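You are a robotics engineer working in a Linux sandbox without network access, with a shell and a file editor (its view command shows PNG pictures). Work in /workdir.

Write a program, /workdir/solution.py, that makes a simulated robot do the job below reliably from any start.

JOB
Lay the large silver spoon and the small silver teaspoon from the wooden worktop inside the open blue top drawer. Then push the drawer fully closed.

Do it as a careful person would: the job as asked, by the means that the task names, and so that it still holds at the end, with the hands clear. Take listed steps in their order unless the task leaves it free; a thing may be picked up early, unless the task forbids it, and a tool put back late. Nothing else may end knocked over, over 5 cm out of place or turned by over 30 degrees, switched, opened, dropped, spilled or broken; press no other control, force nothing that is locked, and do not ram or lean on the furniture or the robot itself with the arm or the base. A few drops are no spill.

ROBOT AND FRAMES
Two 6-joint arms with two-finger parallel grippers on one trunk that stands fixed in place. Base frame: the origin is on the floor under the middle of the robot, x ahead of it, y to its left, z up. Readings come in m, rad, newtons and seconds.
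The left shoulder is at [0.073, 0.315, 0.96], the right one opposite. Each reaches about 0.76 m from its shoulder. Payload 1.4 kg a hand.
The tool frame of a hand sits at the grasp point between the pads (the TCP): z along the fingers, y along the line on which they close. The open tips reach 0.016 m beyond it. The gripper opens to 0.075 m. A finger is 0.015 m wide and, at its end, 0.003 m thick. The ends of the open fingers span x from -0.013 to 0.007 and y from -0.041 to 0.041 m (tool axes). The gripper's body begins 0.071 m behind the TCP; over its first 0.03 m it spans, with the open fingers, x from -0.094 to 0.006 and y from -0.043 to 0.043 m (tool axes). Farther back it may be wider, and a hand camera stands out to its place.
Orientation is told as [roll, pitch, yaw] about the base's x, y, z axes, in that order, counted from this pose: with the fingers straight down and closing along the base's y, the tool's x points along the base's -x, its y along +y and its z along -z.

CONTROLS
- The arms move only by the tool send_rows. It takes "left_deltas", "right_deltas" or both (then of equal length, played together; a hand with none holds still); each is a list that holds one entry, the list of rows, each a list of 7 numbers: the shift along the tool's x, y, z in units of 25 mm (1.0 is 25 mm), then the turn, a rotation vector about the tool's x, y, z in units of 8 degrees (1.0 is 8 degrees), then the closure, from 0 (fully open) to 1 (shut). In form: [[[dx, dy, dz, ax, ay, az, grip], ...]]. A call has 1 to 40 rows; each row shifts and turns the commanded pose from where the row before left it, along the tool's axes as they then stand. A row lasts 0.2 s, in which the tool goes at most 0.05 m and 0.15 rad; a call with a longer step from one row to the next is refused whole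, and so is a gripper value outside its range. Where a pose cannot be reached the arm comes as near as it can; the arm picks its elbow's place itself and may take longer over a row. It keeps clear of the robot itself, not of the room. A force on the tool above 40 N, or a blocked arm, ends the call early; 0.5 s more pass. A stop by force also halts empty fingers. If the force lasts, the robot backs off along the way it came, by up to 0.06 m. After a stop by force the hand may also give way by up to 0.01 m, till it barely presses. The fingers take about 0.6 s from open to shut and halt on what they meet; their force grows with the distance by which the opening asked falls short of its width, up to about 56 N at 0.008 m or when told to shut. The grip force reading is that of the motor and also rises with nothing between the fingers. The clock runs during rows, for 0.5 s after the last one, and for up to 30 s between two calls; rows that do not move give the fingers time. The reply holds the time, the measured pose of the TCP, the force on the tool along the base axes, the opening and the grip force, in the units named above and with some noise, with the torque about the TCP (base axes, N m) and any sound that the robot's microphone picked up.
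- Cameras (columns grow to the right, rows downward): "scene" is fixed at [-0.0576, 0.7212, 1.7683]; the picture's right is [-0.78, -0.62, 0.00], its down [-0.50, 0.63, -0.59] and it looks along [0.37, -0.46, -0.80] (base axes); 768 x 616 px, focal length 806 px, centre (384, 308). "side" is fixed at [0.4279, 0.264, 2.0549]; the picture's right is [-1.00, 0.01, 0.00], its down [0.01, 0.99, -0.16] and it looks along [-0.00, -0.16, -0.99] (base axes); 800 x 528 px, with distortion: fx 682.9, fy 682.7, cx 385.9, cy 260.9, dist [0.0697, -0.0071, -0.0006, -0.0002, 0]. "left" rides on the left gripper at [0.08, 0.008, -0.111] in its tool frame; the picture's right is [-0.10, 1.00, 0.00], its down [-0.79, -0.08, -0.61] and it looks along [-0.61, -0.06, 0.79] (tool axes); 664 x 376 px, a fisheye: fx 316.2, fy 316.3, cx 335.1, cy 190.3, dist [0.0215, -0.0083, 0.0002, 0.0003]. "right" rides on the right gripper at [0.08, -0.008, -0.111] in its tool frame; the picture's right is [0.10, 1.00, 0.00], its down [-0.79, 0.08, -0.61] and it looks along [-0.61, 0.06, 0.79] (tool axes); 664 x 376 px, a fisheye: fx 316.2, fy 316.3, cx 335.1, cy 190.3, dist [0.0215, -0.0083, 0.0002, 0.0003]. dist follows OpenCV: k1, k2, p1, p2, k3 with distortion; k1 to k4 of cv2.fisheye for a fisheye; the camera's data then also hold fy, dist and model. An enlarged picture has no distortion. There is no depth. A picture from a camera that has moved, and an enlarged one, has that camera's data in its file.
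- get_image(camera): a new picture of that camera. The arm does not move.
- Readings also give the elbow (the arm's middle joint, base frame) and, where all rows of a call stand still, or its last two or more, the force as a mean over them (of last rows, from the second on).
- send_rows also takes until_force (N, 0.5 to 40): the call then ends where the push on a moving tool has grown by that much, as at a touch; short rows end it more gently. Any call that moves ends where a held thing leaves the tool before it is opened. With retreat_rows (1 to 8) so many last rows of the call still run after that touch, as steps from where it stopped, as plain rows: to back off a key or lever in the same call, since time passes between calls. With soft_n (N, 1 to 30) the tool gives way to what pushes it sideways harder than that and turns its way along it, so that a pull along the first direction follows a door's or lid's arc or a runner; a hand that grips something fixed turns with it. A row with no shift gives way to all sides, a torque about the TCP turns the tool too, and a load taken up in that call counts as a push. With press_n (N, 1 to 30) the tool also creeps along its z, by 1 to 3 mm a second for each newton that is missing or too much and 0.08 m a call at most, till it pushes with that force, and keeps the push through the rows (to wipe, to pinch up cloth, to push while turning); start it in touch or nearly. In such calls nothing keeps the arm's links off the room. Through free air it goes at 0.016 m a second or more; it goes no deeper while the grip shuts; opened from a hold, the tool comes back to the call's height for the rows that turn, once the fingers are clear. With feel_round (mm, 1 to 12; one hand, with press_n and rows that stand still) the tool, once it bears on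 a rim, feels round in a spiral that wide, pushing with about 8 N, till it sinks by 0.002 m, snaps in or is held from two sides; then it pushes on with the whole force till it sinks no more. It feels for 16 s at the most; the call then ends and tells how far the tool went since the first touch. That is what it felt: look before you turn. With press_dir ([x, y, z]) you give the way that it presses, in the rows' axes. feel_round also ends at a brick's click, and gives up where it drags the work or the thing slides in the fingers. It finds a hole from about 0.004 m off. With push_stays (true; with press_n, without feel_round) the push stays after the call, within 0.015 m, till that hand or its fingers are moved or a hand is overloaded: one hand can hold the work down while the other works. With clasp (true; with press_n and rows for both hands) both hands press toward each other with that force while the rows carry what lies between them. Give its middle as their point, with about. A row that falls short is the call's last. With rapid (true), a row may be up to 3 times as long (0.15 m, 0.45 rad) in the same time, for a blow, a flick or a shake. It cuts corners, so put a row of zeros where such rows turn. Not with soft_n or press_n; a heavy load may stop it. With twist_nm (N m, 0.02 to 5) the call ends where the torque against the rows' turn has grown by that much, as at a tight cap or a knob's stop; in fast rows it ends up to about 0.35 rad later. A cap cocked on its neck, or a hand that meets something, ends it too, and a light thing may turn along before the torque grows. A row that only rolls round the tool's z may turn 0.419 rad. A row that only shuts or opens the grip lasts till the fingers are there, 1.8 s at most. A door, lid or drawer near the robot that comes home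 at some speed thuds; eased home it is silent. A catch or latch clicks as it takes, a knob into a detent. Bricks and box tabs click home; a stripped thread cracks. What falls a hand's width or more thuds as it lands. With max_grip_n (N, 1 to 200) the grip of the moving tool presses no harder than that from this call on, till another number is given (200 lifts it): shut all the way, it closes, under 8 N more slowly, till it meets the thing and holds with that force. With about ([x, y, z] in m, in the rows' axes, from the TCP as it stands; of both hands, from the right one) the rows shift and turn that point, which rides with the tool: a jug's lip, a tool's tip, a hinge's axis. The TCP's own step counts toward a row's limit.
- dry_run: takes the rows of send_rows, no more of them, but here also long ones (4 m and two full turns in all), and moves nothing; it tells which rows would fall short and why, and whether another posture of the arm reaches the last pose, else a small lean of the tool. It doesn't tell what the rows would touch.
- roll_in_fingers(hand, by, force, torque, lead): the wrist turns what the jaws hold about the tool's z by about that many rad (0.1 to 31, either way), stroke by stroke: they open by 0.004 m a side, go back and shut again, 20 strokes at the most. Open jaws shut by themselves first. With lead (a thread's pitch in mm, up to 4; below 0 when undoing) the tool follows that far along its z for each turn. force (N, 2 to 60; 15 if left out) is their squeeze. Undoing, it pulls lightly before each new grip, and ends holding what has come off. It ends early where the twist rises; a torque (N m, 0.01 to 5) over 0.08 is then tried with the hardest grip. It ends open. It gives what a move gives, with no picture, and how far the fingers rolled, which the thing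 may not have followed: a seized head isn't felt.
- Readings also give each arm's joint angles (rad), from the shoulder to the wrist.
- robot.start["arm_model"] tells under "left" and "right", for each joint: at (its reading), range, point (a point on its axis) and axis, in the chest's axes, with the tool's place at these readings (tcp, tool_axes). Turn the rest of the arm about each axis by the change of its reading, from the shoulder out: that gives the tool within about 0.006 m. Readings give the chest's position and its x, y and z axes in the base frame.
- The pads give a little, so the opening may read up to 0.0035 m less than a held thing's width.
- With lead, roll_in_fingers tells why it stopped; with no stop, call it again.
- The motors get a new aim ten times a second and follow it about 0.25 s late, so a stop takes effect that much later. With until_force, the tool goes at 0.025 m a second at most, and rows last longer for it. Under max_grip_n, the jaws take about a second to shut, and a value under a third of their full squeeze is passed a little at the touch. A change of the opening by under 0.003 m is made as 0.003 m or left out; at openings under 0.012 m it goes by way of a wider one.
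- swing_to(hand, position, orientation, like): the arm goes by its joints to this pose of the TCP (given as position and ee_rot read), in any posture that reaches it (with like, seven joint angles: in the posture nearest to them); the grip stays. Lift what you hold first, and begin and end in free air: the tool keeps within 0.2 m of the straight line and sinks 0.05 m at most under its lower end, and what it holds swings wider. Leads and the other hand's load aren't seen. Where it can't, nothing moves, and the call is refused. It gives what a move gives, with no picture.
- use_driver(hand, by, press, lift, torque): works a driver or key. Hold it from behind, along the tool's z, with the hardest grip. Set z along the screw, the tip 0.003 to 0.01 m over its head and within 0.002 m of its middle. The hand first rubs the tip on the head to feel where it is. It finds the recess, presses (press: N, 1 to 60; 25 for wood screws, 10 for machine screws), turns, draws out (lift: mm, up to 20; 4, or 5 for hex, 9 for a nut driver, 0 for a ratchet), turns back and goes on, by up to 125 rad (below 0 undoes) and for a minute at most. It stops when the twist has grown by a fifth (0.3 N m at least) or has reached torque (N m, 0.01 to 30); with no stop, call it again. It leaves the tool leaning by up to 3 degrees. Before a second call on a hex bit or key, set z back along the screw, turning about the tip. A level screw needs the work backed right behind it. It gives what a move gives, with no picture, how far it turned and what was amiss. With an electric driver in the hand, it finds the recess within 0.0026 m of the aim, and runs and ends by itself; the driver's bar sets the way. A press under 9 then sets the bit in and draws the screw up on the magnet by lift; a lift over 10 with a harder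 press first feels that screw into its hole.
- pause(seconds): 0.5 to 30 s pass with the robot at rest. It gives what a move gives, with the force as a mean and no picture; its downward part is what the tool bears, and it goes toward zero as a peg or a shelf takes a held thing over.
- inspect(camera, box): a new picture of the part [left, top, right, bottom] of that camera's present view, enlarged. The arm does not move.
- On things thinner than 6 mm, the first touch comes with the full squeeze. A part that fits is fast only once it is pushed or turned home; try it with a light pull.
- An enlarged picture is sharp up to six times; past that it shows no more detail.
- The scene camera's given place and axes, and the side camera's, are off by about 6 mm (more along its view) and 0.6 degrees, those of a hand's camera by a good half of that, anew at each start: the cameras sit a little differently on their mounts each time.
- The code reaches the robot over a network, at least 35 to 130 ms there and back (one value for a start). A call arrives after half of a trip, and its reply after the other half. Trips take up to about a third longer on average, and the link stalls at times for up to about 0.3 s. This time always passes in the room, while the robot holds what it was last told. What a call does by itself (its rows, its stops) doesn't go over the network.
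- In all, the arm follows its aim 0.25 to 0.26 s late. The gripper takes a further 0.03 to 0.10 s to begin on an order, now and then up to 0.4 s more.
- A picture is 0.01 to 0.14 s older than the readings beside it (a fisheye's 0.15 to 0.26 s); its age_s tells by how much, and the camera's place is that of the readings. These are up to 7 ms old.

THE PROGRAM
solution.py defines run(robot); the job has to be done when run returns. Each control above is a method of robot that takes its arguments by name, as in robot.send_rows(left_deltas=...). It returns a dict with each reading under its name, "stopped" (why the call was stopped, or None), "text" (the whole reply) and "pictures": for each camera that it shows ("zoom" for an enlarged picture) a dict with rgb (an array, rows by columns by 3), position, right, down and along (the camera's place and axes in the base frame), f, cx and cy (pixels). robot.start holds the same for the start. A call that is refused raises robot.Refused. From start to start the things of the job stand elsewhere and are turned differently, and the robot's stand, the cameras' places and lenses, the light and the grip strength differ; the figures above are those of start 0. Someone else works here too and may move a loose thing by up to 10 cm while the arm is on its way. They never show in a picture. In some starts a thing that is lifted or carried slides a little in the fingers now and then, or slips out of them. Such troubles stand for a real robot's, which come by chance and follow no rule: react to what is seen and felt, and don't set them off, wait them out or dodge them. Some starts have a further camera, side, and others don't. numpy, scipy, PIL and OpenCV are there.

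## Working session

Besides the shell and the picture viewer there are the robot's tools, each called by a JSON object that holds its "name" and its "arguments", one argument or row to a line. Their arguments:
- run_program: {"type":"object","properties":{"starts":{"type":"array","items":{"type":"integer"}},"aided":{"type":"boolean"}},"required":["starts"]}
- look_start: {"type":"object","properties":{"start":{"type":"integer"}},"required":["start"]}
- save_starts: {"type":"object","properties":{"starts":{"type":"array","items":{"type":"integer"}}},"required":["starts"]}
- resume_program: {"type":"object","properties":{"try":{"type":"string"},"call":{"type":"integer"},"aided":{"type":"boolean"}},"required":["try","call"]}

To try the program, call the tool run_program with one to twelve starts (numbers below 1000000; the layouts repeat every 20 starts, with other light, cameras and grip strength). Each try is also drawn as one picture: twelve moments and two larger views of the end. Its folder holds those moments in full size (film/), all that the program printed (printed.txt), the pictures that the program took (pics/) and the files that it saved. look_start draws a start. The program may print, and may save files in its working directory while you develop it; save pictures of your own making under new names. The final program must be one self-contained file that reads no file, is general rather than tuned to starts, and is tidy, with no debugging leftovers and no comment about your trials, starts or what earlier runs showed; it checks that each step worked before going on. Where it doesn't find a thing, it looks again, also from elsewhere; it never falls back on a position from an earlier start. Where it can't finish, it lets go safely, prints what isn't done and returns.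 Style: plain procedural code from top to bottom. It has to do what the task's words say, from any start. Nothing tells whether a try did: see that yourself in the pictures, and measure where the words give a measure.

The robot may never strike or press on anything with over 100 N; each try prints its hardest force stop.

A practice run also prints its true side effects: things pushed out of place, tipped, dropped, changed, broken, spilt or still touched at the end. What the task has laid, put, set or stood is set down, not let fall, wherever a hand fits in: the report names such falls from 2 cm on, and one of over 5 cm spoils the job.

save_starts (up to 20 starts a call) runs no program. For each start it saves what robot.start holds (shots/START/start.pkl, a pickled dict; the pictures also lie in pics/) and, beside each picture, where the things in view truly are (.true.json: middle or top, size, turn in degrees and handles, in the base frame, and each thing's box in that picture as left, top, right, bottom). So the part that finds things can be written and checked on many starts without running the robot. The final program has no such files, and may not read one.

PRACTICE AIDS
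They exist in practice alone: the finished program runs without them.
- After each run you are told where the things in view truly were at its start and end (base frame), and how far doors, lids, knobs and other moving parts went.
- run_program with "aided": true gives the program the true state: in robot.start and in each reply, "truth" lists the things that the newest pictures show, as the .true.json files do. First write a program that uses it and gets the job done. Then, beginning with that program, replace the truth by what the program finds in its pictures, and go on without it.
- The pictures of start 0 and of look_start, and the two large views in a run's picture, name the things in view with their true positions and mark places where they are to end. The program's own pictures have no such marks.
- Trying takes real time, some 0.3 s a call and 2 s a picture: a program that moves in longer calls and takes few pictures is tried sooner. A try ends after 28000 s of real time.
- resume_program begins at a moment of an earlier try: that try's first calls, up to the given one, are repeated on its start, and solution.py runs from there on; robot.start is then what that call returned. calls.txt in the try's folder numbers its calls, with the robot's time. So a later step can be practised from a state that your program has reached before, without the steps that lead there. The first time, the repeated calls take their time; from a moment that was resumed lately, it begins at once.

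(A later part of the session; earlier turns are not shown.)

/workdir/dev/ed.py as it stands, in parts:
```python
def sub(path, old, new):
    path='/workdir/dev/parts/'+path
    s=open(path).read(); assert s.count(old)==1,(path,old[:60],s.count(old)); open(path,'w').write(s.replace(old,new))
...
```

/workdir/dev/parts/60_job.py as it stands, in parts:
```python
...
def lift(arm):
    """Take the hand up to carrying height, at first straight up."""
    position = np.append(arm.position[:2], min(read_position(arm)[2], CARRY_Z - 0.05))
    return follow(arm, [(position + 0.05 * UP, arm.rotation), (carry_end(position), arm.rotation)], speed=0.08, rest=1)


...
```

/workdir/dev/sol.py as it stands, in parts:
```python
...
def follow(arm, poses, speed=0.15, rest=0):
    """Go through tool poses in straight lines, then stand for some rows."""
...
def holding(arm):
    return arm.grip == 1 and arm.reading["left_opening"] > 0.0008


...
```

```bash
cd /workdir && cat dev/parts/40_spoon.py dev/parts/50_plan.py
```

```text
# ---------------------------------------------------------------- finding a spoon

SPOON_LENGTHS = {"spoon": 0.189, "teaspoon": 0.14}
BOWL = 0.33     # the bowl's deepest point, in shares of the length from the spoon's middle

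# Scores of a fit to a picture: beyond doubt, good enough, and worth a closer look if nothing else shows.
CLEAR, GOOD, FAINT = 0.46, 0.42, 0.35

# Steps in log brightness and in two hues that stand out on the worktop and on the drawer's floor.
WOOD_STEPS, PLAIN_STEPS = (0.35, 0.18, 0.1), (0.3, 0.055, 0.04)

# One side of a spoon, in shares of its length: along it towards the bowl, across it, and up.
SPOON_SIDE = np.array([
    [-0.500, 0.000, 0.014], [-0.492, 0.019, 0.014], [-0.470, 0.031, 0.012], [-0.423, 0.031, 0.009],
    [-0.317, 0.029, 0.016], [-0.212, 0.025, 0.033], [-0.106, 0.021, 0.054], [0.000, 0.016, 0.073],
    [0.079, 0.013, 0.086], [0.132, 0.014, 0.089], [0.169, 0.019, 0.084], [0.185, 0.037, 0.079],
    [0.212, 0.066, 0.072], [0.254, 0.090, 0.067], [0.302, 0.102, 0.067], [0.340, 0.103, 0.067],
    [0.386, 0.095, 0.067], [0.439, 0.073, 0.067], [0.476, 0.045, 0.067], [0.500, 0.000, 0.067]])


def make_spoon(name, centre, yaw):
    """A spoon that lies with its middle over a point of the floor, its bowl pointing along yaw."""
    return SimpleNamespace(name=name, length=SPOON_LENGTHS[name], centre=np.array(centre), yaw=yaw)


def on_worktop(spoon):
    return spoon.centre[2] > DRAWER_WALL_Z


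def spoon_point(spoon, along):
    """The floor under a spoon at shares of its length from the middle."""
    return spoon.centre + np.multiply.outer(along, spoon.length * level(spoon.yaw))


def by_edge(kitchen, spoon, along):
    """Whether those points of a spoon lie right at the worktop's edge."""
    return on_worktop(spoon) & (to_kitchen(kitchen, spoon_point(spoon, along))[..., 1] < 0.025)


def spoon_distance(points, spoon):
    """How far points lie beside a spoon's outline, seen from above."""
    along, across, _ = np.moveaxis((points - spoon.centre) @ level_axes(spoon.yaw).T / spoon.length, -1, 0)
    beside = np.maximum(np.abs(across) - np.interp(along, *SPOON_SIDE.T[:2]), 0)
    return spoon.length * np.hypot(np.maximum(np.abs(along) - 0.5, 0), beside)


def spoon_outline(length):
    """Points evenly spaced round a spoon, in its own axes, and the outward direction at each."""
    ring = length * np.vstack([SPOON_SIDE, SPOON_SIDE[-2::-1] * [1, -1, 1]])
    way = np.concatenate([[0], np.cumsum(np.linalg.norm(np.diff(ring, axis=0), axis=1))])
    marks = np.linspace(0, way[-1], 120, endpoint=False)
    points = np.transpose([np.interp(marks, way, axis) for axis in ring.T])
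    outward = np.cross(UP, np.roll(points, -1, 0) - np.roll(points, 1, 0))
    return points, outward / np.linalg.norm(outward, axis=1)[:, None]


def unlike(first, second):
    step = first - second
    square = step[..., 0] ** 2 + step[..., 1] ** 2 + step[..., 2] ** 2
    return square / (1 + square)


def shades(cam, floor_points):
    """Five values a pixel: brightness and two hues, scaled so that a step of 1 stands out,
    1 where the room is seen, and how unlike the pixel is to the floor around it."""
    steps = WOOD_STEPS if floor_points[0, 2] > DRAWER_WALL_Z else PLAIN_STEPS
    weights = np.array([[1 / 3, 1 / 3, 1 / 3], [1, 0, -1], [-0.5, 1, -0.5]]) / np.vstack(steps)
    values = (log_colour(cam["rgb"], 0.8) @ weights.T).astype(np.float32)
    seen = cam["mask"].astype(np.float32)
    floor = sample(cam, np.dstack([values, seen]), floor_points)
    hue = np.median(floor[floor[..., 3] > 0.98][:, 1:3], 0) if floor[..., 3].max() > 0.98 else 0
    share = (seen * np.exp(-((values[..., 1:] - hue) ** 2).sum(-1) / 2) + 1e-6)[..., None]
    sums = cv2.GaussianBlur(np.dstack([share * values, share]), (0, 0), 20)
    scale = np.float32([0.6, 1, 1])
    return np.dstack([values, seen, unlike(scale * values, scale * sums[..., :3] / sums[..., 3:])])


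def edge_evidence(inner, near, far):
    """How much three shades look like a thing's inside and two of the even ground beside it."""
    step = np.minimum(unlike(inner, near), inner[..., 4])
    clutter = np.minimum(unlike(near, far), near[..., 4])
    return (inner[..., 3] * near[..., 3] > 0.98) * (step - 0.7 * clutter)


def both_parts(handle, bowl):
    """One score from the evidence for a handle and for a bowl: high only if both are."""
    return np.sqrt((np.maximum(handle, 0) + 0.01) * (np.maximum(bowl, 0) + 0.01))


def guess_spoons(cam, image, name, kitchen, area):
    """Likeliest poses of a spoon whose middle lies in a level area (two corners, kitchen frame)."""
    length, cell = SPOON_LENGTHS[name], 0.002
    margin = int(0.55 * length / cell) + 4
    columns, rows = ((area[1] - area[0])[:2] / cell).astype(int) + 1
    x, y = np.meshgrid(np.arange(-margin, columns + margin), np.arange(-margin, rows + margin))
    grid = to_base(kitchen, area[0] + cell * np.stack([x, y, 0 * x], -1))
    stations = length * SPOON_SIDE[[2, 3, 4, 5, 6, 7, 9, 12, 13, 15, 17, 18]]
    layers = [np.asfortranarray(sample(cam, image, grid + height * UP)) for height in stations[:, 2]]
    best, best_yaw = np.zeros((rows, columns)), np.zeros((rows, columns))
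    for yaw in np.radians(np.arange(0, 360, 4)):
        to_cells = level_axes(yaw - kitchen.yaw)[:2, :2] / cell
        found = []
        for (along, half, _), layer in zip(stations, layers):
            sides = []
            for side in (-1, 1):
                spots = [[along, side * across] for across in (max(half - 0.006, 0), half + 0.004, half + 0.009)]
                sides.append(edge_evidence(*(layer[y:y + rows, x:x + columns]
                                             for x, y in margin + np.round(spots @ to_cells).astype(int))))
            found.append(0.5 * np.minimum(*sides) + 0.25 * sum(sides))
        total = both_parts(np.mean(found[:7], 0) + 0.1, np.mean(found[7:], 0) + 0.1)
        best_yaw[total > best], best = yaw, np.maximum(best, total)
    peaks = (best == cv2.dilate(best, np.ones((9, 9)))) & (best > best.min())
    centres = grid[margin:-margin, margin:-margin][peaks]
    free = box_distance(to_kitchen(kitchen, centres), CLUTTER) > 0
    order = np.argsort(-best[peaks][free])[:8]
    return [make_spoon(name, centre, yaw) for centre, yaw in zip(centres[free][order], best_yaw[peaks][free][order])]


def fit_spoon(cam, image, guess, leeway):
    """Lay a spoon's outline on the picture. Leeway tells by how much the guess may well be
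    off: along the spoon, across it, in height and in yaw."""
    points, outward = spoon_outline(guess.length)
    axes = level_axes(guess.yaw)
    inward = np.abs(points[:, 1]) / np.maximum(np.abs(outward[:, 1]), 0.3) + 0.002 * np.abs(outward[:, 0])
    probes = points + 0.001 * np.array([0 * outward, outward, np.cross(UP, outward)])
    here, outside, ahead = project(cam, guess.centre + probes @ axes)
    run = np.linalg.norm(ahead - here, axis=1)
    pixel = np.clip(0.001 * run / np.abs(np.linalg.det(np.stack([outside - here, ahead - here], 1))), 0.0005, 0.003)
    sight = axes @ (guess.centre - cam["position"])

    def offset(change):
        return [*change[:2], 0] + change[2] * sight / sight[2]

    def shades_at(change, gap):
        steps = np.array([-np.minimum(gap, inward), gap, gap + 0.002 + 2 * pixel])
        spots = (points + steps[..., None] * outward) @ level_axes(guess.yaw + change[3])
        return sample(cam, image, guess.centre + offset(change) @ axes + spots)

    def merit(change, gap):
        strain = (np.append(offset(change), change[3]) / leeway) ** 2
        return edge_evidence(*shades_at(change, gap)).mean() - 0.01 * (strain + 0.1 * strain ** 2).sum()

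    wide, tight = 0.002 + 1.5 * pixel, 1.5 * pixel
    steps = np.arange(-2, 3)
    starts = np.transpose(combinations(0.006 * steps, 0.004 * steps, leeway[2] * steps[1:4], [0]))
    change = max(starts, key=lambda change: merit(change, wide))
    for gap in (wide, tight):
        change = climb(lambda change: merit(change, gap), change, [0.004, 0.002, leeway[2] / 2, 0.02])[0]
    inner, near, far = shades_at(change, 2.5 * pixel)
    weight = np.minimum(run, 0.7) / 0.7 * (inner[:, 3] * near[:, 3] > 0.98)
    found = weight * edge_evidence(inner, near, far)
    part = np.digitize(points[:, 0] / guess.length, [-0.25, 0.17])
    spoon = make_spoon(guess.name, guess.centre + offset(change) @ axes, guess.yaw + change[3])
    spoon.end, spoon.stem, spoon.bowl = np.bincount(part, found) / (np.bincount(part, weight) + 3)
    spoon.score = both_parts((spoon.end + spoon.stem) / 2, spoon.bowl)
    return spoon


def level_mask(cam, kitchen, height):
    """1 where a picture sees down to a height without furniture in the way."""
    rows, columns = cam["mask"].shape
    lines = sight_lines(cam, np.dstack(np.meshgrid(np.arange(2, columns, 4), np.arange(2, rows, 4))))
    points = cam["position"] + lines * (height - cam["position"][2]) / np.minimum(lines[..., 2:], -0.01)
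    clear = in_sight(to_kitchen(kitchen, points), to_kitchen(kitchen, cam["position"]), kitchen.front)
    return cv2.resize(cv2.erode(clear.astype(np.uint8), np.ones((3, 3))), (columns, rows)) * cam["mask"]


def find_spoons(cam, kitchen, area):
    """Fits of either spoon to what a picture shows in a level area.
    They score less close to other things, whose edges can look alike."""
    cam = {**cam, "mask": level_mask(cam, kitchen, area[0, 2] + 0.01)}
    floor = np.transpose(combinations(*np.linspace(*area, 30).T[:2], area[0, 2:]))
    image = shades(cam, to_base(kitchen, floor))
    fits = [fit_spoon(cam, image, guess, [0.05, 0.05, 0.008, 0.3])
            for name in SPOON_LENGTHS for guess in guess_spoons(cam, image, name, kitchen, area)]
    for spoon in fits:
        line = to_kitchen(kitchen, spoon_point(spoon, np.linspace(-0.5, 0.5, 5)) + 0.01 * UP)
        spoon.score -= 0.1 * (box_distance(line, CLUTTER).min() < 0.01)
    return fits


def best_fits(fits, known, least=GOOD):
    """The best fit for each name that is not yet known; no two spoons share a bowl."""
    found = dict(known)
    for spoon in sorted(fits, key=lambda spoon: -spoon.score):
        apart = all(spoon_distance(spoon_point(spoon, BOWL), other) > 0.005 for other in found.values())
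        if spoon.score > least and apart:
            found.setdefault(spoon.name, spoon)
    return {name: spoon for name, spoon in found.items() if name not in known}


def track_spoon(cam, kitchen, spoon, height_leeway):
    """The spoon fitted anew to a close picture."""
    u, v, z = to_kitchen(kitchen, spoon.centre)
    v = max(v, 0.055) if on_worktop(spoon) else v
    floor = np.transpose(combinations(u + np.linspace(-0.06, 0.06, 15), v + np.linspace(-0.05, 0.05, 15), [z]))
    return fit_spoon(cam, shades(cam, to_base(kitchen, floor)), spoon, [0.006, 0.008, height_leeway, 0.05])


# ---------------------------------------------------------------- planning

GRIP_POINT = np.array([0.002, 0.0, 0.013])      # where a handle lies between the pads, in tool axes
HOVER = 0.03                                    # height of the last look before the fingers land
CARRY_Z = WORKTOP_Z + 0.065                     # height of the TCP while a spoon is carried
PUSH_RUN_UP, PUSH_DROP = 0.05, 0.12             # the hand comes down this far before the drawer, from this high


def cheapest(cost, possible):
    return np.argmin(np.where(possible, cost, np.inf)) if possible.any() else None


def plan_view(kitchen, target, heading):
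    """Joint angles from which the hand's camera has a spoon at target in full view, or None."""
    turn, lean = combinations(np.radians(np.arange(-90, 91, 10)), np.radians(np.arange(-22, 63, 4)))
    rotation = tool_rotation(heading + turn, lean)
    position = target - rotation @ [-0.04, 0, 0.17]
    joints, possible = joints_for(position, rotation)
    possible &= clearance(kitchen, joints, FULL_OPENING) > 0.025
    eye = to_kitchen(kitchen, position + rotation @ CAMERA_BALL[:3])
    possible &= in_sight(to_kitchen(kitchen, target + 0.004 * UP), eye, kitchen.front)
    best = cheapest((turn / 0.3) ** 2 + ((lean - 0.2) / 0.3) ** 2, possible)
    return None if best is None else joints[best]


def resting_position(point, rotation):
    """The TCP's position with the grip point over a point of a floor and the fingertips on that floor."""
    position = point - rotation @ GRIP_POINT
    position[..., 2] = point[..., 2] - np.minimum(rotation @ [0.007, 0, 0.016], rotation @ [-0.013, 0, 0.016])[..., 2]
    return position


def grasp_pose(kitchen, spoon, along, turn, lean):
    """The tool's pose for a grip on the handle. By the worktop's edge the outer finger is
    kept a little higher, so that it can't catch on the edge as it closes."""
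    heading = spoon.yaw + turn
    rotation = tool_rotation(heading, lean, -0.05 * by_edge(kitchen, spoon, along) * np.cos(heading - kitchen.yaw))
    return resting_position(spoon_point(spoon, along), rotation), rotation


def camera_clearance(position, rotation, spoons):
    """Least distance between the hand's camera, which hangs low when the hand leans, and lying spoons."""
    centre = position + rotation @ CAMERA_BALL[:3]
    return np.min([np.hypot(spoon_distance(centre, spoon), centre[..., 2] - spoon.centre[2] - 0.08 * spoon.length)
                   for spoon in spoons], 0) - CAMERA_BALL[3]


def carry_end(position):
    """Where the way down to a position begins. Over the drawer that is a little nearer,
    as the arm reaches less far high up."""
    height = position[..., 2:]
    return position - 0.33 * np.maximum(WORKTOP_Z - height, 0) * level(azimuth_of(position)) + (CARRY_Z - height) * UP


def room_on_way_down(arm, kitchen, position, rotation, opening, room):
    """The given room for each tool pose, lessened to what the arm has on its way down there."""
    room = np.array(room, float)
    for way_point in (position, *np.linspace(position + 0.05 * UP, carry_end(position), 4)):
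        room[~within_reach(arm, way_point, rotation)] = 0.0
        left = room > 0
        joints = joints_for(way_point[left], rotation[left])[0]
        room[left] = np.minimum(room[left], clearance(kitchen, joints, opening))
    return room


def room_in_drawer(kitchen, centre, span):
    """How far spoons, given by middle and span, keep off the drawer's walls and the worktop's
    overhang. On the worktop there is no such limit."""
    u, v, z = to_kitchen(kitchen, centre).T
    half_u, half_v, _ = np.abs(span @ kitchen.axes.T).T / 2
    room = np.min([INSIDE_HALF - np.abs(u) - half_u, -v - half_v, v - half_v - kitchen.front - 0.025], 0)
    return np.where(z > DRAWER_WALL_Z, np.inf, room)


def plan_place(arm, kitchen, spoon, grasp, others):
    """Where on the drawer's floor to lay a spoon held that way, and the room around it and the arm."""
    u, v, turn = combinations(np.arange(-0.2, 0.11, 0.02), np.arange(kitchen.front + 0.08, -0.05, 0.01),
                              np.radians(np.arange(-90, 91, 10)))
    centre = to_base(kitchen, np.stack([u, v, np.full_like(u, DRAWER_FLOOR_Z)], -1))
    rotation = tool_rotation(kitchen.yaw + turn, grasp.lean)
    yaw = kitchen.yaw + turn - grasp.turn
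    span = spoon.length * level(yaw)
    position = resting_position(centre + grasp.along * span, rotation)
    room = room_in_drawer(kitchen, centre, span) - 0.02
    for other in others:
        line = centre + np.linspace(-0.5, 0.5, 9)[:, None, None] * span
        room = np.minimum(room, spoon_distance(line, other).min(0) - 0.01)
    room = room_on_way_down(arm, kitchen, position, rotation, grasp.opening, room)
    best = cheapest(0.01 * np.abs(turn) + 0.02 * np.abs(u + 0.06) - 0.03 * v - np.minimum(room, 0.04), room > 0.005)
    if best is None:
        return None
    return SimpleNamespace(position=position[best], rotation=rotation[best], room=room[best],
                           spoon=make_spoon(spoon.name, centre[best], yaw[best]))


def plan_grasp(arm, kitchen, spoon, others):
    """The best way to take a spoon by the flat of its handle and lay it in the drawer, or None."""
    along, flip, skew, lean = combinations([-0.3, -0.26, -0.22], [0, np.pi],
                                           np.radians(np.arange(-12, 13, 3)), np.radians(np.arange(10, 47, 2)))
    opening = 0.14 * spoon.length
    position, rotation = grasp_pose(kitchen, spoon, along, flip + skew, lean)
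    joints = joints_for(position, rotation)[0]
    room = np.minimum(camera_clearance(position, rotation, [spoon, *others]) + 0.002,
                      room_in_drawer(kitchen, spoon.centre, spoon.length * level(spoon.yaw)))
    possible = room_on_way_down(arm, kitchen, position, rotation, opening, room) > 0.008
    possible &= within_reach(arm, position + 0.006 * level(azimuth_of(spoon.centre)), rotation)
    cost = (((along + 0.255) / 0.035) ** 2 + (np.degrees(skew) / 6) ** 2 + ((np.degrees(lean) - 22) / 12) ** 2
            + ((joints[:, 4] - np.pi / 2) / 0.6) ** 2)
    for other in others:
        for side in (-1, 1):
            tip = position + rotation @ finger_points(FINGER_TIP, opening, side)
            cost += 20 * np.maximum(1 - spoon_distance(tip, other) / 0.015, 0)
    best = None
    while possible.any():
        pick = cheapest(cost, possible)
        if best and cost[pick] >= best.cost:
            break
        possible &= (lean != lean[pick]) | (flip != flip[pick])
        grasp = SimpleNamespace(along=along[pick], turn=flip[pick] + skew[pick], lean=lean[pick], opening=opening)
        grasp.place = plan_place(arm, kitchen, spoon, grasp, others)
        if grasp.place:
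            grasp.cost = cost[pick] + (max(0.036 - grasp.place.room, 0) / 0.008) ** 2
            best = grasp if not best or grasp.cost < best.cost else best
    return best


def plan_carry(arm, kitchen, spoon, grasp, position, rotation):
    """Poses that take a lifted spoon to a place above a pose. A spoon from beside the drawer
    first goes along the worktop, so that it is never over the open floor."""
    stops = [joints_for(arm.position, arm.rotation)[0], joints_for(carry_end(position), arm.twist.T @ rotation)[0]]
    u = to_kitchen(kitchen, spoon.centre)[0]
    if on_worktop(spoon) and u < -0.18:
        u, turn = combinations(np.arange(u, -0.16, 0.01), np.radians(np.arange(-60, 61, 10)))
        centre = to_base(kitchen, np.stack([u, np.full_like(u, 0.06), np.full_like(u, CARRY_Z)], -1))
        held_at = centre + grasp.along * spoon.length * level(kitchen.yaw + turn - grasp.turn)
        joints, possible = joints_for(held_at, arm.twist.T @ tool_rotation(kitchen.yaw + turn, grasp.lean))
        best = cheapest(((joints - np.mean(stops, 0)) ** 2).sum(-1) - 20 * u, possible)
        if best is not None:
            stops.insert(1, joints[best])
    return joint_path(stops)


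def rake_pose(spoon, along, rotation):
    return spoon_point(spoon, along) + 0.002 * UP - rotation @ FINGER_TIP, rotation


def plan_pull(kitchen, spoon, others):
    """A way to draw a spoon nearer that keeps it off edges, walls, the clutter and the other spoon,
    and its cost."""
    du, dv = combinations(np.arange(-0.16, 0.09, 0.02), np.arange(-0.14, 0.11, 0.02))
    pull = np.stack([du, dv, 0 * du], -1) @ kitchen.axes
    line = spoon_point(spoon, np.linspace(-0.5, 0.5, 7))
    end = line + pull[:, None]
    cost = ((np.linalg.norm(end[:, 2] - ARM_BASE, axis=1) - 0.45) / 0.05) ** 2 + (np.hypot(du, dv) / 0.08) ** 2
    if on_worktop(spoon):
        v = to_kitchen(kitchen, end)[..., 1]
        cost += (np.maximum(0.05 - v.min(1), 0) / 0.006) ** 2 + (np.maximum(v.max(1) - 0.17, 0) / 0.015) ** 2
    else:
        cost += (np.maximum(0.06 - room_in_drawer(kitchen, end[:, 3], line[-1] - line[0]), 0) / 0.01) ** 2
    for other in others:
        swept = line + np.linspace(0.25, 1, 6)[:, None, None, None] * pull[:, None]
        cost += 40 * np.maximum(1 - spoon_distance(swept, other).min((0, 2)) / 0.035, 0) ** 2
    best = cheapest(cost, np.hypot(du, dv) > 0.05)
    return pull[best], cost[best]


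def plan_rake(arm, kitchen, spoon, others):
    """The best way to press shut fingertips on a spoon and draw it nearer, or None.
    With the hand rolled on its side the fingers can lean farther and so reach farther."""
    along, turn, lean, roll = combinations([BOWL, -0.38], np.radians(np.arange(-40, 41, 10)),
                                           np.radians(np.arange(20, 67, 2)), np.radians([-90, -75, 0, 75, 90]))
    rotation = (tool_rotation(azimuth_of(spoon.centre) + turn, lean)
                @ Rotation.from_rotvec(np.outer(roll, UP)).as_matrix())
    position = rake_pose(spoon, along, rotation)[0]
    pull, pull_cost = plan_pull(kitchen, spoon, others)
    possible = within_reach(arm, position + 0.005 * level(azimuth_of(spoon.centre)), rotation)
    room = room_in_drawer(kitchen, spoon_point(spoon, along), np.zeros(3)) - 0.015
    for offset in (0, pull):
        room = room_on_way_down(arm, kitchen, position + offset, rotation, 0.0, room)
    camera_inward = rotation[:, :, 0] @ kitchen.axes[1]
    cost = (4 * (along < 0) + ((np.degrees(lean) - 30) / 13) ** 2 + (turn / 0.5) ** 2 + (roll / 1.2) ** 2
            + 0.5 * camera_inward + (np.maximum(0.022 - room, 0) / 0.004) ** 2)
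    best = cheapest(cost, possible & (room > 0.002))
    if best is None:
        return None
    return SimpleNamespace(along=along[best], rotation=rotation[best], pull=pull, cost=cost[best] + pull_cost)


def plan_pushes(kitchen):
    """Lists of tool poses, the best first, that keep the shut fingertips on the drawer's face from open to shut.

    The hand starts steep, where the trunk is near, and flattens to pass under the worktop."""
    turn, lean, roll = combinations(np.radians(np.arange(-70, 71, 10)), np.radians(np.arange(20, 91, 10)),
                                    np.radians(np.arange(-90, 91, 22.5)))
    rotation = (tool_rotation(kitchen.yaw + np.pi / 2 + turn, lean)
                @ Rotation.from_rotvec(np.outer(roll, UP)).as_matrix())
    inward = kitchen.axes[1]
    askew = np.arccos(np.clip(rotation[:, :, 2] @ inward, -1, 1))
    fronts = np.linspace(kitchen.front, SHUT_V, max(3, int((SHUT_V - kitchen.front) / 0.04) + 1))
    plans = []
    for u in (-0.23, -0.19, -0.15, 0.15):
        total, stages, links = 0.0, [], []
        for front in fronts:
            now = make_kitchen(*kitchen.origin[:2], kitchen.yaw, front)
            position = to_base(kitchen, [u, front, 0.785]) - rotation @ FINGER_TIP
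            joints, possible = joints_for(position, rotation)
            room = clearance(now, joints, 0.0)
            if front == fronts[0]:
                for height in (0.0, 0.06, PUSH_DROP):
                    before, reached = joints_for(position - PUSH_RUN_UP * inward + height * UP, rotation)
                    possible &= reached
                    room = np.minimum(room, clearance(now, before, 0.0))
            if front == fronts[-1]:
                possible &= joints_for(position + 0.03 * inward, rotation)[1]
            kept = np.flatnonzero(possible & (room > 0.005))
            if not len(kept):
                break
            wanted, weight = (0.04, 3) if front > -0.03 else (0.025, 1)
            cost = ((np.maximum(wanted - room, 0) / 0.008) ** 2 + weight * (askew / 0.7) ** 2)[kept]
            if stages:
                steps = total + 6 * ((joints[kept, None] - stages[-1]) ** 2).sum(-1)
                links.append(steps.argmin(1))
                cost += steps.min(1)
            total = cost
            stages.append(joints[kept])
        else:
            chosen = [total.argmin()]
            for link in links[::-1]:
                chosen.insert(0, link[chosen[0]])
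            plans.append((total.min(), [arm_pose(stage[index])[:2] for stage, index in zip(stages, chosen)]))
    return [poses for _, poses in sorted(plans, key=lambda plan: plan[0])]
```

```bash
cd /workdir && cat dev/parts/60_job.py; cat dev/build.sh; cat dev/footer_trace.py
```

```text
# ---------------------------------------------------------------- looking around

def locate_drawer(arm):
    """The kitchen's place as the hand's camera finds it and another picture bears it out, or None."""
    earlier = []
    for camera in ("scene", "side", "scene", "left"):
        if camera in arm.robot.start["pictures"]:
            guess = find_kitchen(take_picture(arm.robot, camera))
            travel(arm, guess, folded(azimuth_of(to_base(guess, [0, guess.front / 2, 0]))))
            view = look(arm, guess)
            score, kitchen = fit_kitchen(view, guess, 0.14, 0.042)
            borne_out = any(np.linalg.norm(other.origin - kitchen.origin) < 0.05 for other in [guess, *earlier])
            if score > 0.085 and borne_out and edge_shows(view, kitchen):
                return kitchen
            earlier += [guess, kitchen]
    return None


def worktop_area():
    return np.array([[-0.52, -0.02, WORKTOP_Z + 0.004], [0.1, 0.28, WORKTOP_Z + 0.004]])


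def drawer_area(kitchen):
    return np.array([[-0.25, kitchen.front + 0.03, DRAWER_FLOOR_Z + 0.004], [0.25, 0.035, DRAWER_FLOOR_Z + 0.004]])


def fits_in_view(arm, kitchen, area, target, heading):
    """Look at a target from along a heading: the fits of spoons in an area."""
    joints = plan_view(kitchen, np.append(target[:2], area[0, 2]), heading)
    if joints is None:
        return []
    set_opening(arm, FULL_OPENING)
    travel(arm, kitchen, joints)
    return find_spoons(look(arm, kitchen), kitchen, area)


def search(arm, kitchen, area, places, known, least=GOOD):
    """Look at one place (u, v) of an area after another until the spoons not yet known show clearly."""
    fits, found = [], {}
    for place in places:
        if len(known) + sum(spoon.score > CLEAR for spoon in found.values()) == len(SPOON_LENGTHS):
            break
        target = to_base(kitchen, [*place, area[0, 2]])
        fits += fits_in_view(arm, kitchen, area, target, azimuth_of(target))
        found = best_fits(fits, known, least)
    return found


# ---------------------------------------------------------------- handling a spoon

def hover_over(arm, kitchen, spoon, pose_for):
    """Steer the hand by its camera to just above a pose on the spoon.
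    Returns the spoon as it was last seen, or None if it is no longer there."""
    position, rotation = pose_for(spoon)
    if not travel(arm, kitchen, joints_for(carry_end(position), arm.twist.T @ rotation)[0]):
        return None
    for _ in range(3):
        if not settle_at(arm, position + HOVER * UP, rotation):
            return None
        spoon = track_spoon(look(arm, kitchen), kitchen, spoon, 0.004)
        # The worktop's edge alone looks like one side of a handle.
        if max(spoon.bowl, (spoon.end + spoon.stem) / 2) < (0.38 if by_edge(kitchen, spoon, -0.25) else 0.25):
            return None
        position, rotation = pose_for(spoon)
        if np.linalg.norm((position - read_position(arm))[:2]) < 0.007:
            break
    return spoon


def land(arm, position, rotation):
    """Come down at a pose until the fingertips touch."""
    return settle_at(arm, position + 0.022 * UP, rotation) and lower_to_touch(arm, position[2])


def lift(arm):
    """Take the hand up to carrying height, at first straight up."""
    position = np.append(arm.position[:2], min(read_position(arm)[2], CARRY_Z - 0.05))
    return follow(arm, [(position + 0.05 * UP, arm.rotation), (carry_end(position), arm.rotation)], speed=0.08, rest=1)


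def grip_spoon(arm, kitchen, spoon, grasp):
    """Set the fingers down on both sides of the handle and shut them. True if they hold it."""
    def pose_for(spoon):
        return grasp_pose(kitchen, spoon, grasp.along, grasp.turn, grasp.lean)

    set_opening(arm, grasp.opening)
    spoon = hover_over(arm, kitchen, spoon, pose_for)
    for slack in (1.0, 1.3, 2.0):
        if spoon is None or not land(arm, *pose_for(spoon)):
            return False
        view = look(arm, kitchen)
        position, rotation = view["tool"]
        spoon.centre[2] += position[2] - pose_for(spoon)[0][2]
        fit = track_spoon(view, kitchen, spoon, 0.002)
        shows = np.median([fit.end, fit.stem, fit.bowl])
        if shows < 0.08:
            return False
        if shows > 0.3:
            spoon = fit
        along, across, _ = np.abs(level_axes(spoon.yaw) @ (pose_for(spoon)[0] - position))
        if along < 0.06 * spoon.length * slack and across < 0.002 * slack:
            set_opening(arm, 0.0)
            return holding(arm)
        lift(arm)
    return False


def set_down(arm, kitchen, spoon, grasp, position, rotation):
    """Lift the held spoon, carry it low to a pose and lower it. True if it comes to rest there."""
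    return (lift(arm)
            and follow(arm, plan_carry(arm, kitchen, spoon, grasp, position, rotation), speed=0.1)
            and follow(arm, [(position + 0.04 * UP, arm.twist.T @ rotation)], speed=0.1, rest=1)
            and lower_to_touch(arm, position[2])
            and holding(arm) and read_position(arm)[2] < position[2] + 0.025)


def lay_spoon(arm, kitchen, spoon, grasp):
    """Set the held spoon down in the drawer or, if the way is barred, back where it lay.
    True if it stayed in the fingers until the drawer's floor bore it."""
    taken_at = read_position(arm), arm.twist @ arm.rotation
    drop = WORKTOP_Z - DRAWER_FLOOR_Z if on_worktop(spoon) else 0.0
    position = np.append(grasp.place.position[:2], taken_at[0][2] - drop)
    on_floor = set_down(arm, kitchen, spoon, grasp, position, grasp.place.rotation)
    if not on_floor and holding(arm) and not set_down(arm, kitchen, spoon, grasp, *taken_at) and holding(arm):
        lower_to_touch(arm, position[2])
    set_opening(arm, grasp.opening)
    return on_floor


def rake_spoon(arm, kitchen, spoon, rake):
    """Press the shut fingertips on a spoon and draw it nearer."""
    def pose_for(spoon):
        return rake_pose(spoon, rake.along, rake.rotation)

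    set_opening(arm, 0.0)
    spoon = hover_over(arm, kitchen, spoon, pose_for)
    if spoon is not None and land(arm, *pose_for(spoon)):
        shift(arm, rake.pull, speed=0.05)


def plan_step(arm, kitchen, spoon, known):
    """What to do with a spoon: a grasp or else a rake (the other is None), and its cost."""
    others = [other for other in known.values() if other.name != spoon.name]
    grasp = plan_grasp(arm, kitchen, spoon, others)
    cost = grasp.cost if grasp else np.inf
    rake = plan_rake(arm, kitchen, spoon, others) if cost > 14 else None
    if rake:
        return SimpleNamespace(spoon=spoon, grasp=None, rake=rake, cost=14 + rake.cost)
    return SimpleNamespace(spoon=spoon, grasp=grasp, rake=None, cost=cost)


def work_on_spoon(arm, kitchen, lying, laid, let_go):
    """Look closely at the handiest of the lying spoons, then draw it nearer or lay it in the drawer.

    If it leaves the fingers at the drawer, let_go notes whether it was set down.
    It counts as laid once it is seen there after that."""
    known = {**lying, **laid}
    step = min((plan_step(arm, kitchen, spoon, known) for spoon in lying.values()), key=lambda step: step.cost)
    name = step.spoon.name
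    area = worktop_area() if on_worktop(step.spoon) else drawer_area(kitchen)
    heading = step.spoon.yaw + step.grasp.turn if step.grasp else azimuth_of(step.spoon.centre)
    fits = fits_in_view(arm, kitchen, area, step.spoon.centre, heading)
    seen = best_fits(fits, laid, GOOD if step.spoon.score > CLEAR else FAINT)
    if name not in seen:
        return
    step = plan_step(arm, kitchen, seen[name], known)
    if step.rake:
        rake_spoon(arm, kitchen, step.spoon, step.rake)
    gripped = step.grasp and grip_spoon(arm, kitchen, step.spoon, step.grasp)
    on_floor = gripped and lay_spoon(arm, kitchen, step.spoon, step.grasp)
    if gripped and abs(to_kitchen(kitchen, arm.position)[0]) < FRONT_HALF:
        let_go[name] = on_floor
    lift(arm)
    if on_floor:
        place = step.grasp.place.spoon
        fits = fits_in_view(arm, kitchen, drawer_area(kitchen), place.centre, place.yaw + step.grasp.turn)
        seen = best_fits(fits, laid)
        if name in seen:
            laid[name] = seen[name]


def lay_spoons(arm, kitchen):
    """Get both spoons into the drawer; one that falls in is taken up again and set down.
    Returns the names of those that are not there."""
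    worktop_places = [(-0.12, 0.09), (-0.25, 0.08), (-0.03, 0.13), (-0.17, 0.18), (-0.36, 0.12)]
    drawer_places = [(-0.1, -0.1), (-0.22, -0.1), (0.08, -0.12), (-0.15, -0.2), (-0.1, -0.01)]
    laid, let_go, vain_searches, retakes = {}, {}, 0, 0
    for _ in range(20):
        least = FAINT if vain_searches and len(let_go) < len(SPOON_LENGTHS) else GOOD
        lying, fallen = search(arm, kitchen, worktop_area(), worktop_places, laid, least), {}
        let_go = {name: rested for name, rested in let_go.items() if name not in lying}
        for name, spoon in search(arm, kitchen, drawer_area(kitchen), drawer_places, {**laid, **lying}).items():
            rested = let_go.setdefault(name, False)
            if not rested and retakes < 6 and plan_step(arm, kitchen, spoon, laid).cost < np.inf:
                fallen[name] = spoon
            else:
                laid[name] = spoon
        if fallen or lying:
            work_on_spoon(arm, kitchen, fallen or lying, laid, let_go)
            retakes += bool(fallen)
        else:
            vain_searches += 1
        if len(laid) == len(SPOON_LENGTHS) or vain_searches == 2:
            break
    for name, rested in let_go.items():
        if not rested:
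            print(f"The {name} fell at the drawer and could not be taken up again to be set down.")
        if name not in laid:
            print(f"The {name} left the fingers at the drawer and is off the worktop, but was not seen in the drawer.")
    return [name for name in SPOON_LENGTHS if name not in let_go]


# ---------------------------------------------------------------- shutting the drawer

def push_home(arm, kitchen):
    """Push on in small steps until the drawer gives no more. True if it stopped at its shut place."""
    inward, clicked = kitchen.axes[1], "click" in arm.reading["text"]
    for _ in range(24):
        before = read_position(arm)
        pushing = shift(arm, 0.006 * inward, speed=0.02)
        clicked |= "click" in arm.reading["text"]
        position, rotation = tool_pose(arm.reading)
        lag, progress = (arm.position - position) @ inward, (position - before) @ inward
        if not pushing or (progress < 0.003 and lag > (0.014 if clicked else 0.034)):
            break
    gap = SHUT_V - to_kitchen(kitchen, position + rotation @ FINGER_TIP)[1]
    return abs(gap) < (0.025 if clicked else 0.008)


def shut_drawer(arm, kitchen, poses):
    """Push the drawer's face with the shut fingertips, then take the hand away. True if it is shut."""
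    inward = kitchen.axes[1]
    position, rotation = poses[0]
    run_up = [(position - PUSH_RUN_UP * inward + height * UP, rotation) for height in (PUSH_DROP, 0.0)]
    set_opening(arm, 0.0)
    if not travel(arm, kitchen, joints_for(*run_up[0])[0]):
        return False
    shut = False
    if follow(arm, run_up[1:], speed=0.1):
        follow(arm, poses[:-1] + [(poses[-1][0] - 0.025 * inward, poses[-1][1])], speed=0.06)
        shut = push_home(arm, kitchen)
        way_back = [pose for pose in poses[::-1] if (pose[0] - read_position(arm)) @ inward < -0.01]
        follow(arm, way_back + run_up[1:], speed=0.12)
    follow(arm, run_up[:1], speed=0.12)
    return shut


def run(robot):
    arm = make_arm(robot)
    shift(arm, max(1.0 - arm.position[2], 0.0) * UP)
    kitchen = locate_drawer(arm)
    if kitchen is None:
        print("Not done: the open drawer was not found; nothing was moved.")
        return
    missing = lay_spoons(arm, kitchen)
    if missing:
        print(f"Not done: the {' and the '.join(missing)} could not be laid in the drawer, which is left open.")
    elif not any(shut_drawer(arm, kitchen, poses) for poses in plan_pushes(kitchen)[:3]):
        print("Not done: both spoons lie in the drawer, but it could not be pushed shut.")
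    else:
        print("Done: both spoons lie in the drawer and it is shut.")
    travel(arm, kitchen, folded(azimuth_of(arm.position)))
cd /workdir/dev; cat parts/*.py > sol.py
if [ "$1" = final ]; then cp sol.py ../solution.py; else cat parts/*.py footer_log.py footer_trace.py > ../solution.py; fi


# ---- development only: tracing
_run = run; _S = SimpleNamespace(robot=None, view=None, n=0, D=[], arm=None, kitchen=None)
def _sp(s):
    if s is None: return 'None'
    out = '%s k%s y%.1f' % (s.name[:3], np.round(to_kitchen(_S.kitchen, s.centre) * 1000).astype(int), np.degrees(s.yaw - _S.kitchen.yaw) % 360)
    if hasattr(s, 'score'): out += ' s%.2f(%.2f %.2f %.2f)' % (s.score, s.end, s.stem, s.bowl)
    t = _S.robot.truth.get(s.name)
    if t: out += ' err%s %.1f' % (np.round(level_axes(s.yaw)[:2] @ (s.centre - t['centre']) * 1000).astype(int), (np.degrees(s.yaw) - t['yaw'] + 180) % 360 - 180)
    return out
def _truth():
    return ' '.join('%s k%s y%.0f t%s' % (n[:3], np.round(to_kitchen(_S.kitchen, np.array(t['centre'])) * 1000).astype(int), (t['yaw'] - np.degrees(_S.kitchen.yaw)) % 360, t.get('tilt')) for n, t in _S.robot.truth.items() if n in SPOON_LENGTHS and _S.kitchen)
def _overlay(cam, spoons, tag):
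    im = cam['rgb'][:, :, ::-1].copy()
    for s in spoons:
        for q in project(cam, s.centre + spoon_outline(s.length)[0] @ level_axes(s.yaw))[::2]:
            if np.abs(q).max() < 5000: cv2.circle(im, tuple(np.int32(np.round(q))), 1, (0, 0, 255) if s.name == 'spoon' else (255, 0, 0), -1)
    cv2.imwrite('ov_%03d_%s.jpg' % (_S.robot.n, tag), im)
def _hook(name, after):
    f = globals()[name]
    def g(*a):
        r = f(*a); after(r, *a); return r
    g.__name__ = name; globals()[name] = g
def _look(view, arm, kitchen):
    _S.view, _S.kitchen = view, kitchen
    note('   look twist', np.round(np.degrees(Rotation.from_matrix(arm.twist).as_rotvec()), 1), 'mount', np.round(arm.mounts[-1] * 1000, 1), _truth())
def _keep(kind, cam, **kw):
    c = dict(cam); c['jpg'] = cv2.imencode('.png', c.pop('rgb'))[1]; c['mask'] = cv2.imencode('.png', c['mask'])[1]
    _S.D.append(dict(kind=kind, n=_S.robot.n, cam=c, kitchen=vars(_S.kitchen), truth={k: dict(v) for k, v in _S.robot.truth.items()}, **kw))
def _find(r, cam, kitchen, area):
    note('FIND', 'top' if area[0, 2] > 0.85 else 'drawer', ' | '.join(map(_sp, best_fits(r, {}).values()))); _overlay(cam, best_fits(r, {}).values(), 'find'); _keep('find', cam, area=area, found={k: dict(vars(v)) for k, v in best_fits(r, {}).items()})
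_last = []
_hook('fit_spoon', lambda r, *a: _last.__setitem__(slice(None), [r]))
def _track(r, cam, kitchen, spoon, h):
    f = _last[0]; tip = cam['tool'][0] + cam['tool'][1] @ GRIP_POINT
    note("TRACK", "hover" if h > 0.003 else "touch", _sp(f), 'step', np.round(level_axes(f.yaw) @ (f.centre - spoon.centre) * 1000, 1), 'tip', np.round(level_axes(f.yaw) @ (tip - f.centre) / [f.length, .001, .001], 2))
    _overlay(cam, [f], 'track'); _keep('track', cam, guess={k: np.copy(v) if k == 'centre' else v for k, v in vars(spoon).items()}, h=h, ok=r is not None)
_hook('look', _look); _hook('find_spoons', _find); _hook('track_spoon', _track)
def _kit(r, cam, start, ur, vr):
    T = _S.robot.truth; e = ''
    if 'top shake counter drawer' in T:
        K = true_kitchen(T); e = 'err %s %.1f' % (np.round(to_kitchen(K, r[1].origin)[:2] * 1000), np.degrees(r[1].yaw - K.yaw))
    note('KITCHEN %.3f' % r[0], r[1].origin[:2], '%.1f front %.3f' % (np.degrees(r[1].yaw), r[1].front), e)
_hook('fit_kitchen', _kit)
def _step(r, arm, kitchen, spoon, known):
    g, k = r.grasp, r.rake
    note('PLAN', spoon.name, 'cost %.1f' % r.cost, 'grasp a%.2f t%.0f l%.0f room %.3f to %s' % (g.along, np.degrees(g.turn), np.degrees(g.lean), g.place.room, _sp(g.place.spoon).split(' err')[0]) if g else 'rake a%.2f l%.0f pull %s' % (k.along, np.degrees(np.arccos(-k.rotation[2, 2])), kitchen.axes[:2] @ k.pull) if k else None)
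_hook('plan_step', _step)
_EV = []
def _event(name):
    def after(r, arm, *a):
        note('EVENT', name, r, 'o%.4f' % arm.reading['left_opening'], _truth()); _EV.append('%s%s' % (name[:4], {True: '+', False: '-', None: ''}[None if r is None else bool(r)]))
    _hook(name, after)
_hook('make_arm', lambda r, robot: setattr(robot, 'arm', r))
for _n in ('grip_spoon', 'set_down', 'rake_spoon', 'push_home'): _event(_n)
def _main(robot):
    _S.robot = robot
    try: _run(robot)
    finally:
        print(' '.join(_EV), 'calls', robot.n, 't', robot.last['t']); pickle.dump(_S.D, open('views.pkl', 'wb'))
run = wrap(_main)
```

```bash
cd /workdir && grep -v "   look" runs/021_start255/trace.txt | cut -c1-330 | sed -n '/#4[6-9] /,/#66 /p'; grep -n "#56" runs/021_start255/trace.txt; sed -n 55,58p runs/021_start255/calls.txt | cut -c1-600
```

```text
  #46 shift<lower_to_touch<land<grip_spoon t92 p[0.6419, 0.1176, 0.9227] lag[1 0 7] F[6.2, 0.2, 3.2] o0.0195 g0 
  #47 shift<lower_to_touch<land<grip_spoon t93 p[0.6438, 0.1171, 0.9217] lag[ 3  0 16] F[6.3, -0.6, 4.6] o0.0195 g0 
  #48 get_image {'camera': 'left'}
TRACK touch tea k[-134   -4  905] y179.8 s0.28(0.08 0.13 0.66) err[-4  0] -0.4 step [-1.7  0.3 -0.1] tip [-0.23 -2.31  6.26]
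  #49 lift<grip_spoon<g<work_on_spoon t95 p[0.6398, 0.1164, 0.9828] lag[-1 -1  8] F[-8.2, 2.7, -2.6] o0.0195 g0 
  #50 settle_at<land<grip_spoon<g t96 p[0.6396, 0.1171, 0.9538] lag[-1  0 10] F[-7.9, 1.3, -1.4] o0.0195 g0 
  #51 shift<lower_to_touch<land<grip_spoon t98 p[0.6402, 0.1162, 0.943] lag[ 0 -1  9] F[5.3, -1.5, 3.6] o0.0195 g0 
  #52 shift<lower_to_touch<land<grip_spoon t99 p[0.6388, 0.1178, 0.9258] lag[-2  0  2] F[9.7, -2.2, 2.0] o0.0195 g0 
  #53 shift<lower_to_touch<land<grip_spoon t100 p[0.641, 0.1164, 0.9234] lag[ 0 -1 10] F[5.5, -0.3, 3.4] o0.0195 g0 
  #54 get_image {'camera': 'left'}
TRACK touch tea k[-136   -3  907] y179.6 s0.33(0.23 0.14 0.55) err[-2 -1] -0.5 step [ 0.5 -0.2 -0.5] tip [-0.23  1.03  6.02]
  #55 set_opening<grip_spoon<g<work_on_spoon t102 p[0.6414, 0.1152, 0.9238] lag[ 1 -2 10] F[1.0, 0.0, 2.6] o0.0014 g59 
EVENT grip_spoon True o0.0014 spo k[  12 -126  768] y357 t0 tea k[-137   -7  922] y178 t83
  #56 lift<set_down<g<lay_spoon t103 p[0.639, 0.1147, 0.9741] lag[-2 -3 -1] F[-3.7, 1.5, -0.2] o0.0014 g59 left hand out of reach, approached as far as the arm can: row 4 (row 4: the arm is stretched; short by 0.004 m and 0.0 rad)
EVENT set_down False o0.0014 spo k[  12 -126  768] y357 t0 tea k[-136   -6  968] y178 t83
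  #57 lift<set_down<g<lay_spoon t104 p[0.639, 0.1147, 0.9743] lag[ 0  0 -1] F[-2.9, 1.1, 0.0] o0.0014 g59 
  #58 set_down<g<lay_spoon<work_on_spoon t105 p[0.639, 0.1152, 0.9746] lag[ 0 -1  1] F[-2.4, 0.5, 1.6] o0.0014 g59 
  #59 set_down<g<lay_spoon<work_on_spoon t106 p[0.639, 0.1158, 0.9422] lag[ -2   1 -22] F[6.3, -1.9, -0.3] o0.0014 g59 
  #60 shift<lower_to_touch<set_down<g t107 p[0.6393, 0.1162, 0.9425] lag[ -2   1 -11] F[14.3, -3.4, 2.8] o0.0014 g59 
  #61 shift<lower_to_touch<set_down<g t108 p[0.639, 0.117, 0.9304] lag[ -2   2 -13] F[10.0, -2.6, 1.7] o0.0014 g59 
  #62 shift<lower_to_touch<set_down<g t110 p[0.6412, 0.1171, 0.9247] lag[ 0  2 -9] F[7.8, -1.8, 0.6] o0.0014 g59 
  #63 shift<lower_to_touch<set_down<g t111 p[0.6447, 0.1161, 0.9229] lag[ 3  1 -1] F[4.0, -1.9, 1.9] o0.0014 g59 
  #64 shift<lower_to_touch<set_down<g t112 p[0.6463, 0.1162, 0.9224] lag[5 1 9] F[8.7, -1.9, 4.4] o0.0014 g59 
EVENT set_down True o0.0014 spo k[  12 -126  768] y357 t0 tea k[-132   -4  920] y178 t84
  #65 set_opening<lay_spoon<work_on_spoon<lay_spoo t114 p[0.6449, 0.1128, 0.923] lag[ 4 -2  9] F[4.9, -0.8, 2.6] o0.0195 g0 
  #66 lift<work_on_spoon<lay_spoons t115 p[0.6391, 0.1163, 0.9756] lag[-2  1  1] F[-4.3, 0.4, -1.2] o0.0195 g0 
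88:  #56 lift<set_down<g<lay_spoon t103 p[0.639, 0.1147, 0.9741] lag[-2 -3 -1] F[-3.7, 1.5, -0.2] o0.0014 g59 left hand out of reach, approached as far as the arm can: row 4 (row 4: the arm is stretched; short by 0.004 m and 0.0 rad)
55 101.7 s send_rows
56 103.1 s send_rows
57 104.3 s send_rows
58 105.0 s send_rows
```

```bash
cd /workdir && cat dev/footer_log.py; cat dev/summ.py; ls runs | tail -20
```

```text
# ---- development only: logging proxy
import pickle, sys as _sys
np.set_printoptions(precision=4, suppress=True, linewidth=200)
LOG = []
_F = open('trace.txt', 'w'); _print = print
def note(*a): _print(*a, file=_F, flush=True)
def print(*a): note(*a); _print(*a)
class Proxy:
    def __init__(self, robot):
        self._r = robot; self.start = robot.start; self.Refused = robot.Refused; self.n = 0; self.last = robot.start; self.truth = {}; self.arm = None
        self._t(robot.start)
    def _t(self, r):
        for t in r.get('truth', []) or []: self.truth[t['name']] = t
    def __getattr__(self, name):
        f = getattr(self._r, name)
        def call(**kw):
            r = f(**kw); self.n += 1; self._t(r)
            fr = _sys._getframe(1); who = []
            while fr and len(who) < 6 and fr.f_code.co_name != 'run':
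                who.append(fr.f_code.co_name); fr = fr.f_back
            if 'left_position' in r: self.last = r
            LOG.append(dict(n=self.n, cmd=np.array(self.arm.position), call=name, who=who, kw={k: v for k, v in kw.items() if 'deltas' not in k},
                            r={k: v for k, v in r.items() if k not in ('pictures', 'right_deltas')}, last={k: v for k, v in self.last.items() if k.startswith('left') or k == 't'},
                            cams={c: {k: v for k, v in p.items() if k != 'rgb'} for c, p in r.get('pictures', {}).items()}))
            if 'left_position' in r:
                extra = [l for l in r['text'].split('\n') if not l.startswith(('left_', 'left joints', 'right', 'chest', 't:'))]
                note('  #%d %s t%.0f p%s lag%s F%s o%.4f g%.0f %s' % (self.n, '<'.join(w for w in who if w not in ('send', 'follow'))[:44], r['t'], r['left_position'], np.round(1000 * (r['left_position'] - self.arm.position)).astype(int), r['left_contact_force'], r['left_opening'], r['left_grasp_force'], ' '.join(extra)[:230]))
            else:
                note('  #%d %s %s' % (self.n, name, kw))
            return r
        return call
def true_kitchen(T):
    t = T['top shake counter drawer']; v = -np.array(t['axis']); v /= np.linalg.norm(v)
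    O = np.array(t['handles'][0]) + (t['now'] - 0.006) * v
    return make_kitchen(O[0], O[1], np.arctan2(-v[0], v[1]), SHUT_V - t['now'])
def true_spoon(t):
    c = np.array(t['centre']); z = WORKTOP_Z if c[2] > 0.85 else DRAWER_FLOOR_Z
    return SimpleNamespace(name=t['name'], centre=np.array([c[0], c[1], z]), yaw=np.radians(t['yaw']), length=t['size'][0], floor=z)
def wrap(fn):
    def run(robot):
        try: fn(Proxy(robot))
        finally: pickle.dump(LOG, open('log.pkl', 'wb'))
    return run
import sys,glob,re
for f in sorted(glob.glob('/workdir/runs/%s/trace.txt'%sys.argv[1])):
    L=open(f).read().split('\n'); print('==',f.split('/')[-2], L[-2][:150])
    for l in L:
        if 'stopped' in l or 'reach' in l: print('   ',re.sub(r'lag\[.*?\] F\[.*?\]','',l)[:170])
        m=re.match(r'TRACK (\w+).* s(\d\.\d\d)\(.*err\[(.*?)\]',l)
        if m:
            e=max(abs(int(x)) for x in m.group(3).split()); s=float(m.group(2))
            if (e>20 and s>0.15) or (e<=20 and s<(0.42 if m.group(1)=='hover' else 0.15)): print('   ',l[:150])
        m=re.match(r'EVENT (grip_spoon|set_down|push_home) False',l)
        if m: print('   ',l[:130])
        if l.startswith('FIND'):
            for m in re.finditer(r'(spo|tea) k\[[^\]]*\] y[\d.]+ s[\d.]+\([^)]*\) err\[(.*?)\]',l):
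                if max(abs(int(x)) for x in m.group(2).split())>25: print('    FALSE',l[:12],m.group(0))
020_start241
020_start242
020_start243
020_start244
020_start245
020_start246
020_start247
020_start251
021_start233
021_start249
021_start250
021_start252
021_start253
021_start255
021_start256
021_start257
021_start259
021_start263
021_start269
021_start271
```

```bash
cd /workdir/dev && python3 - <<'E'
from ed import *
sub('60_job.py' if False else 'parts/60_job.py', """    return (lift(arm)
            and follow(arm, plan_carry""", """    return ((lift(arm) or holding(arm) and lift(arm))
            and follow(arm, plan_carry""") if False else None
E
cat ed.py; grep -h "EVENT grip_spoon True" ../runs/01[6-9]*/trace.txt ../runs/02*/trace.txt | awk '{print substr($4,2,5)}' | sort | uniq -c
```

```text
def sub(path, old, new):
    path='/workdir/dev/parts/'+path
    s=open(path).read(); assert s.count(old)==1,(path,old[:60],s.count(old)); open(path,'w').write(s.replace(old,new))
def func(path, name, new):
    """replace a whole top-level function"""
    import re
    path='/workdir/dev/parts/'+path
    s=open(path).read()
    m=re.search(r'^def %s\(.*?(?=^\S|\Z)'%name, s, re.S|re.M)
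    i=m.start(); j=re.search(r'^\S', s[s.index('\n',i):], re.M)
    j=len(s) if j is None else s.index('\n',i)+j.start()
    body=s[i:j]; tail=body[len(body.rstrip('\n')):]
    open(path,'w').write(s[:i]+(new.strip('\n')+tail if new else '')+s[j:])
      8 0.001
      3 0.002
     20 0.006
     12 0.007
      1 0.008
     18 0.009
     16 0.010
```

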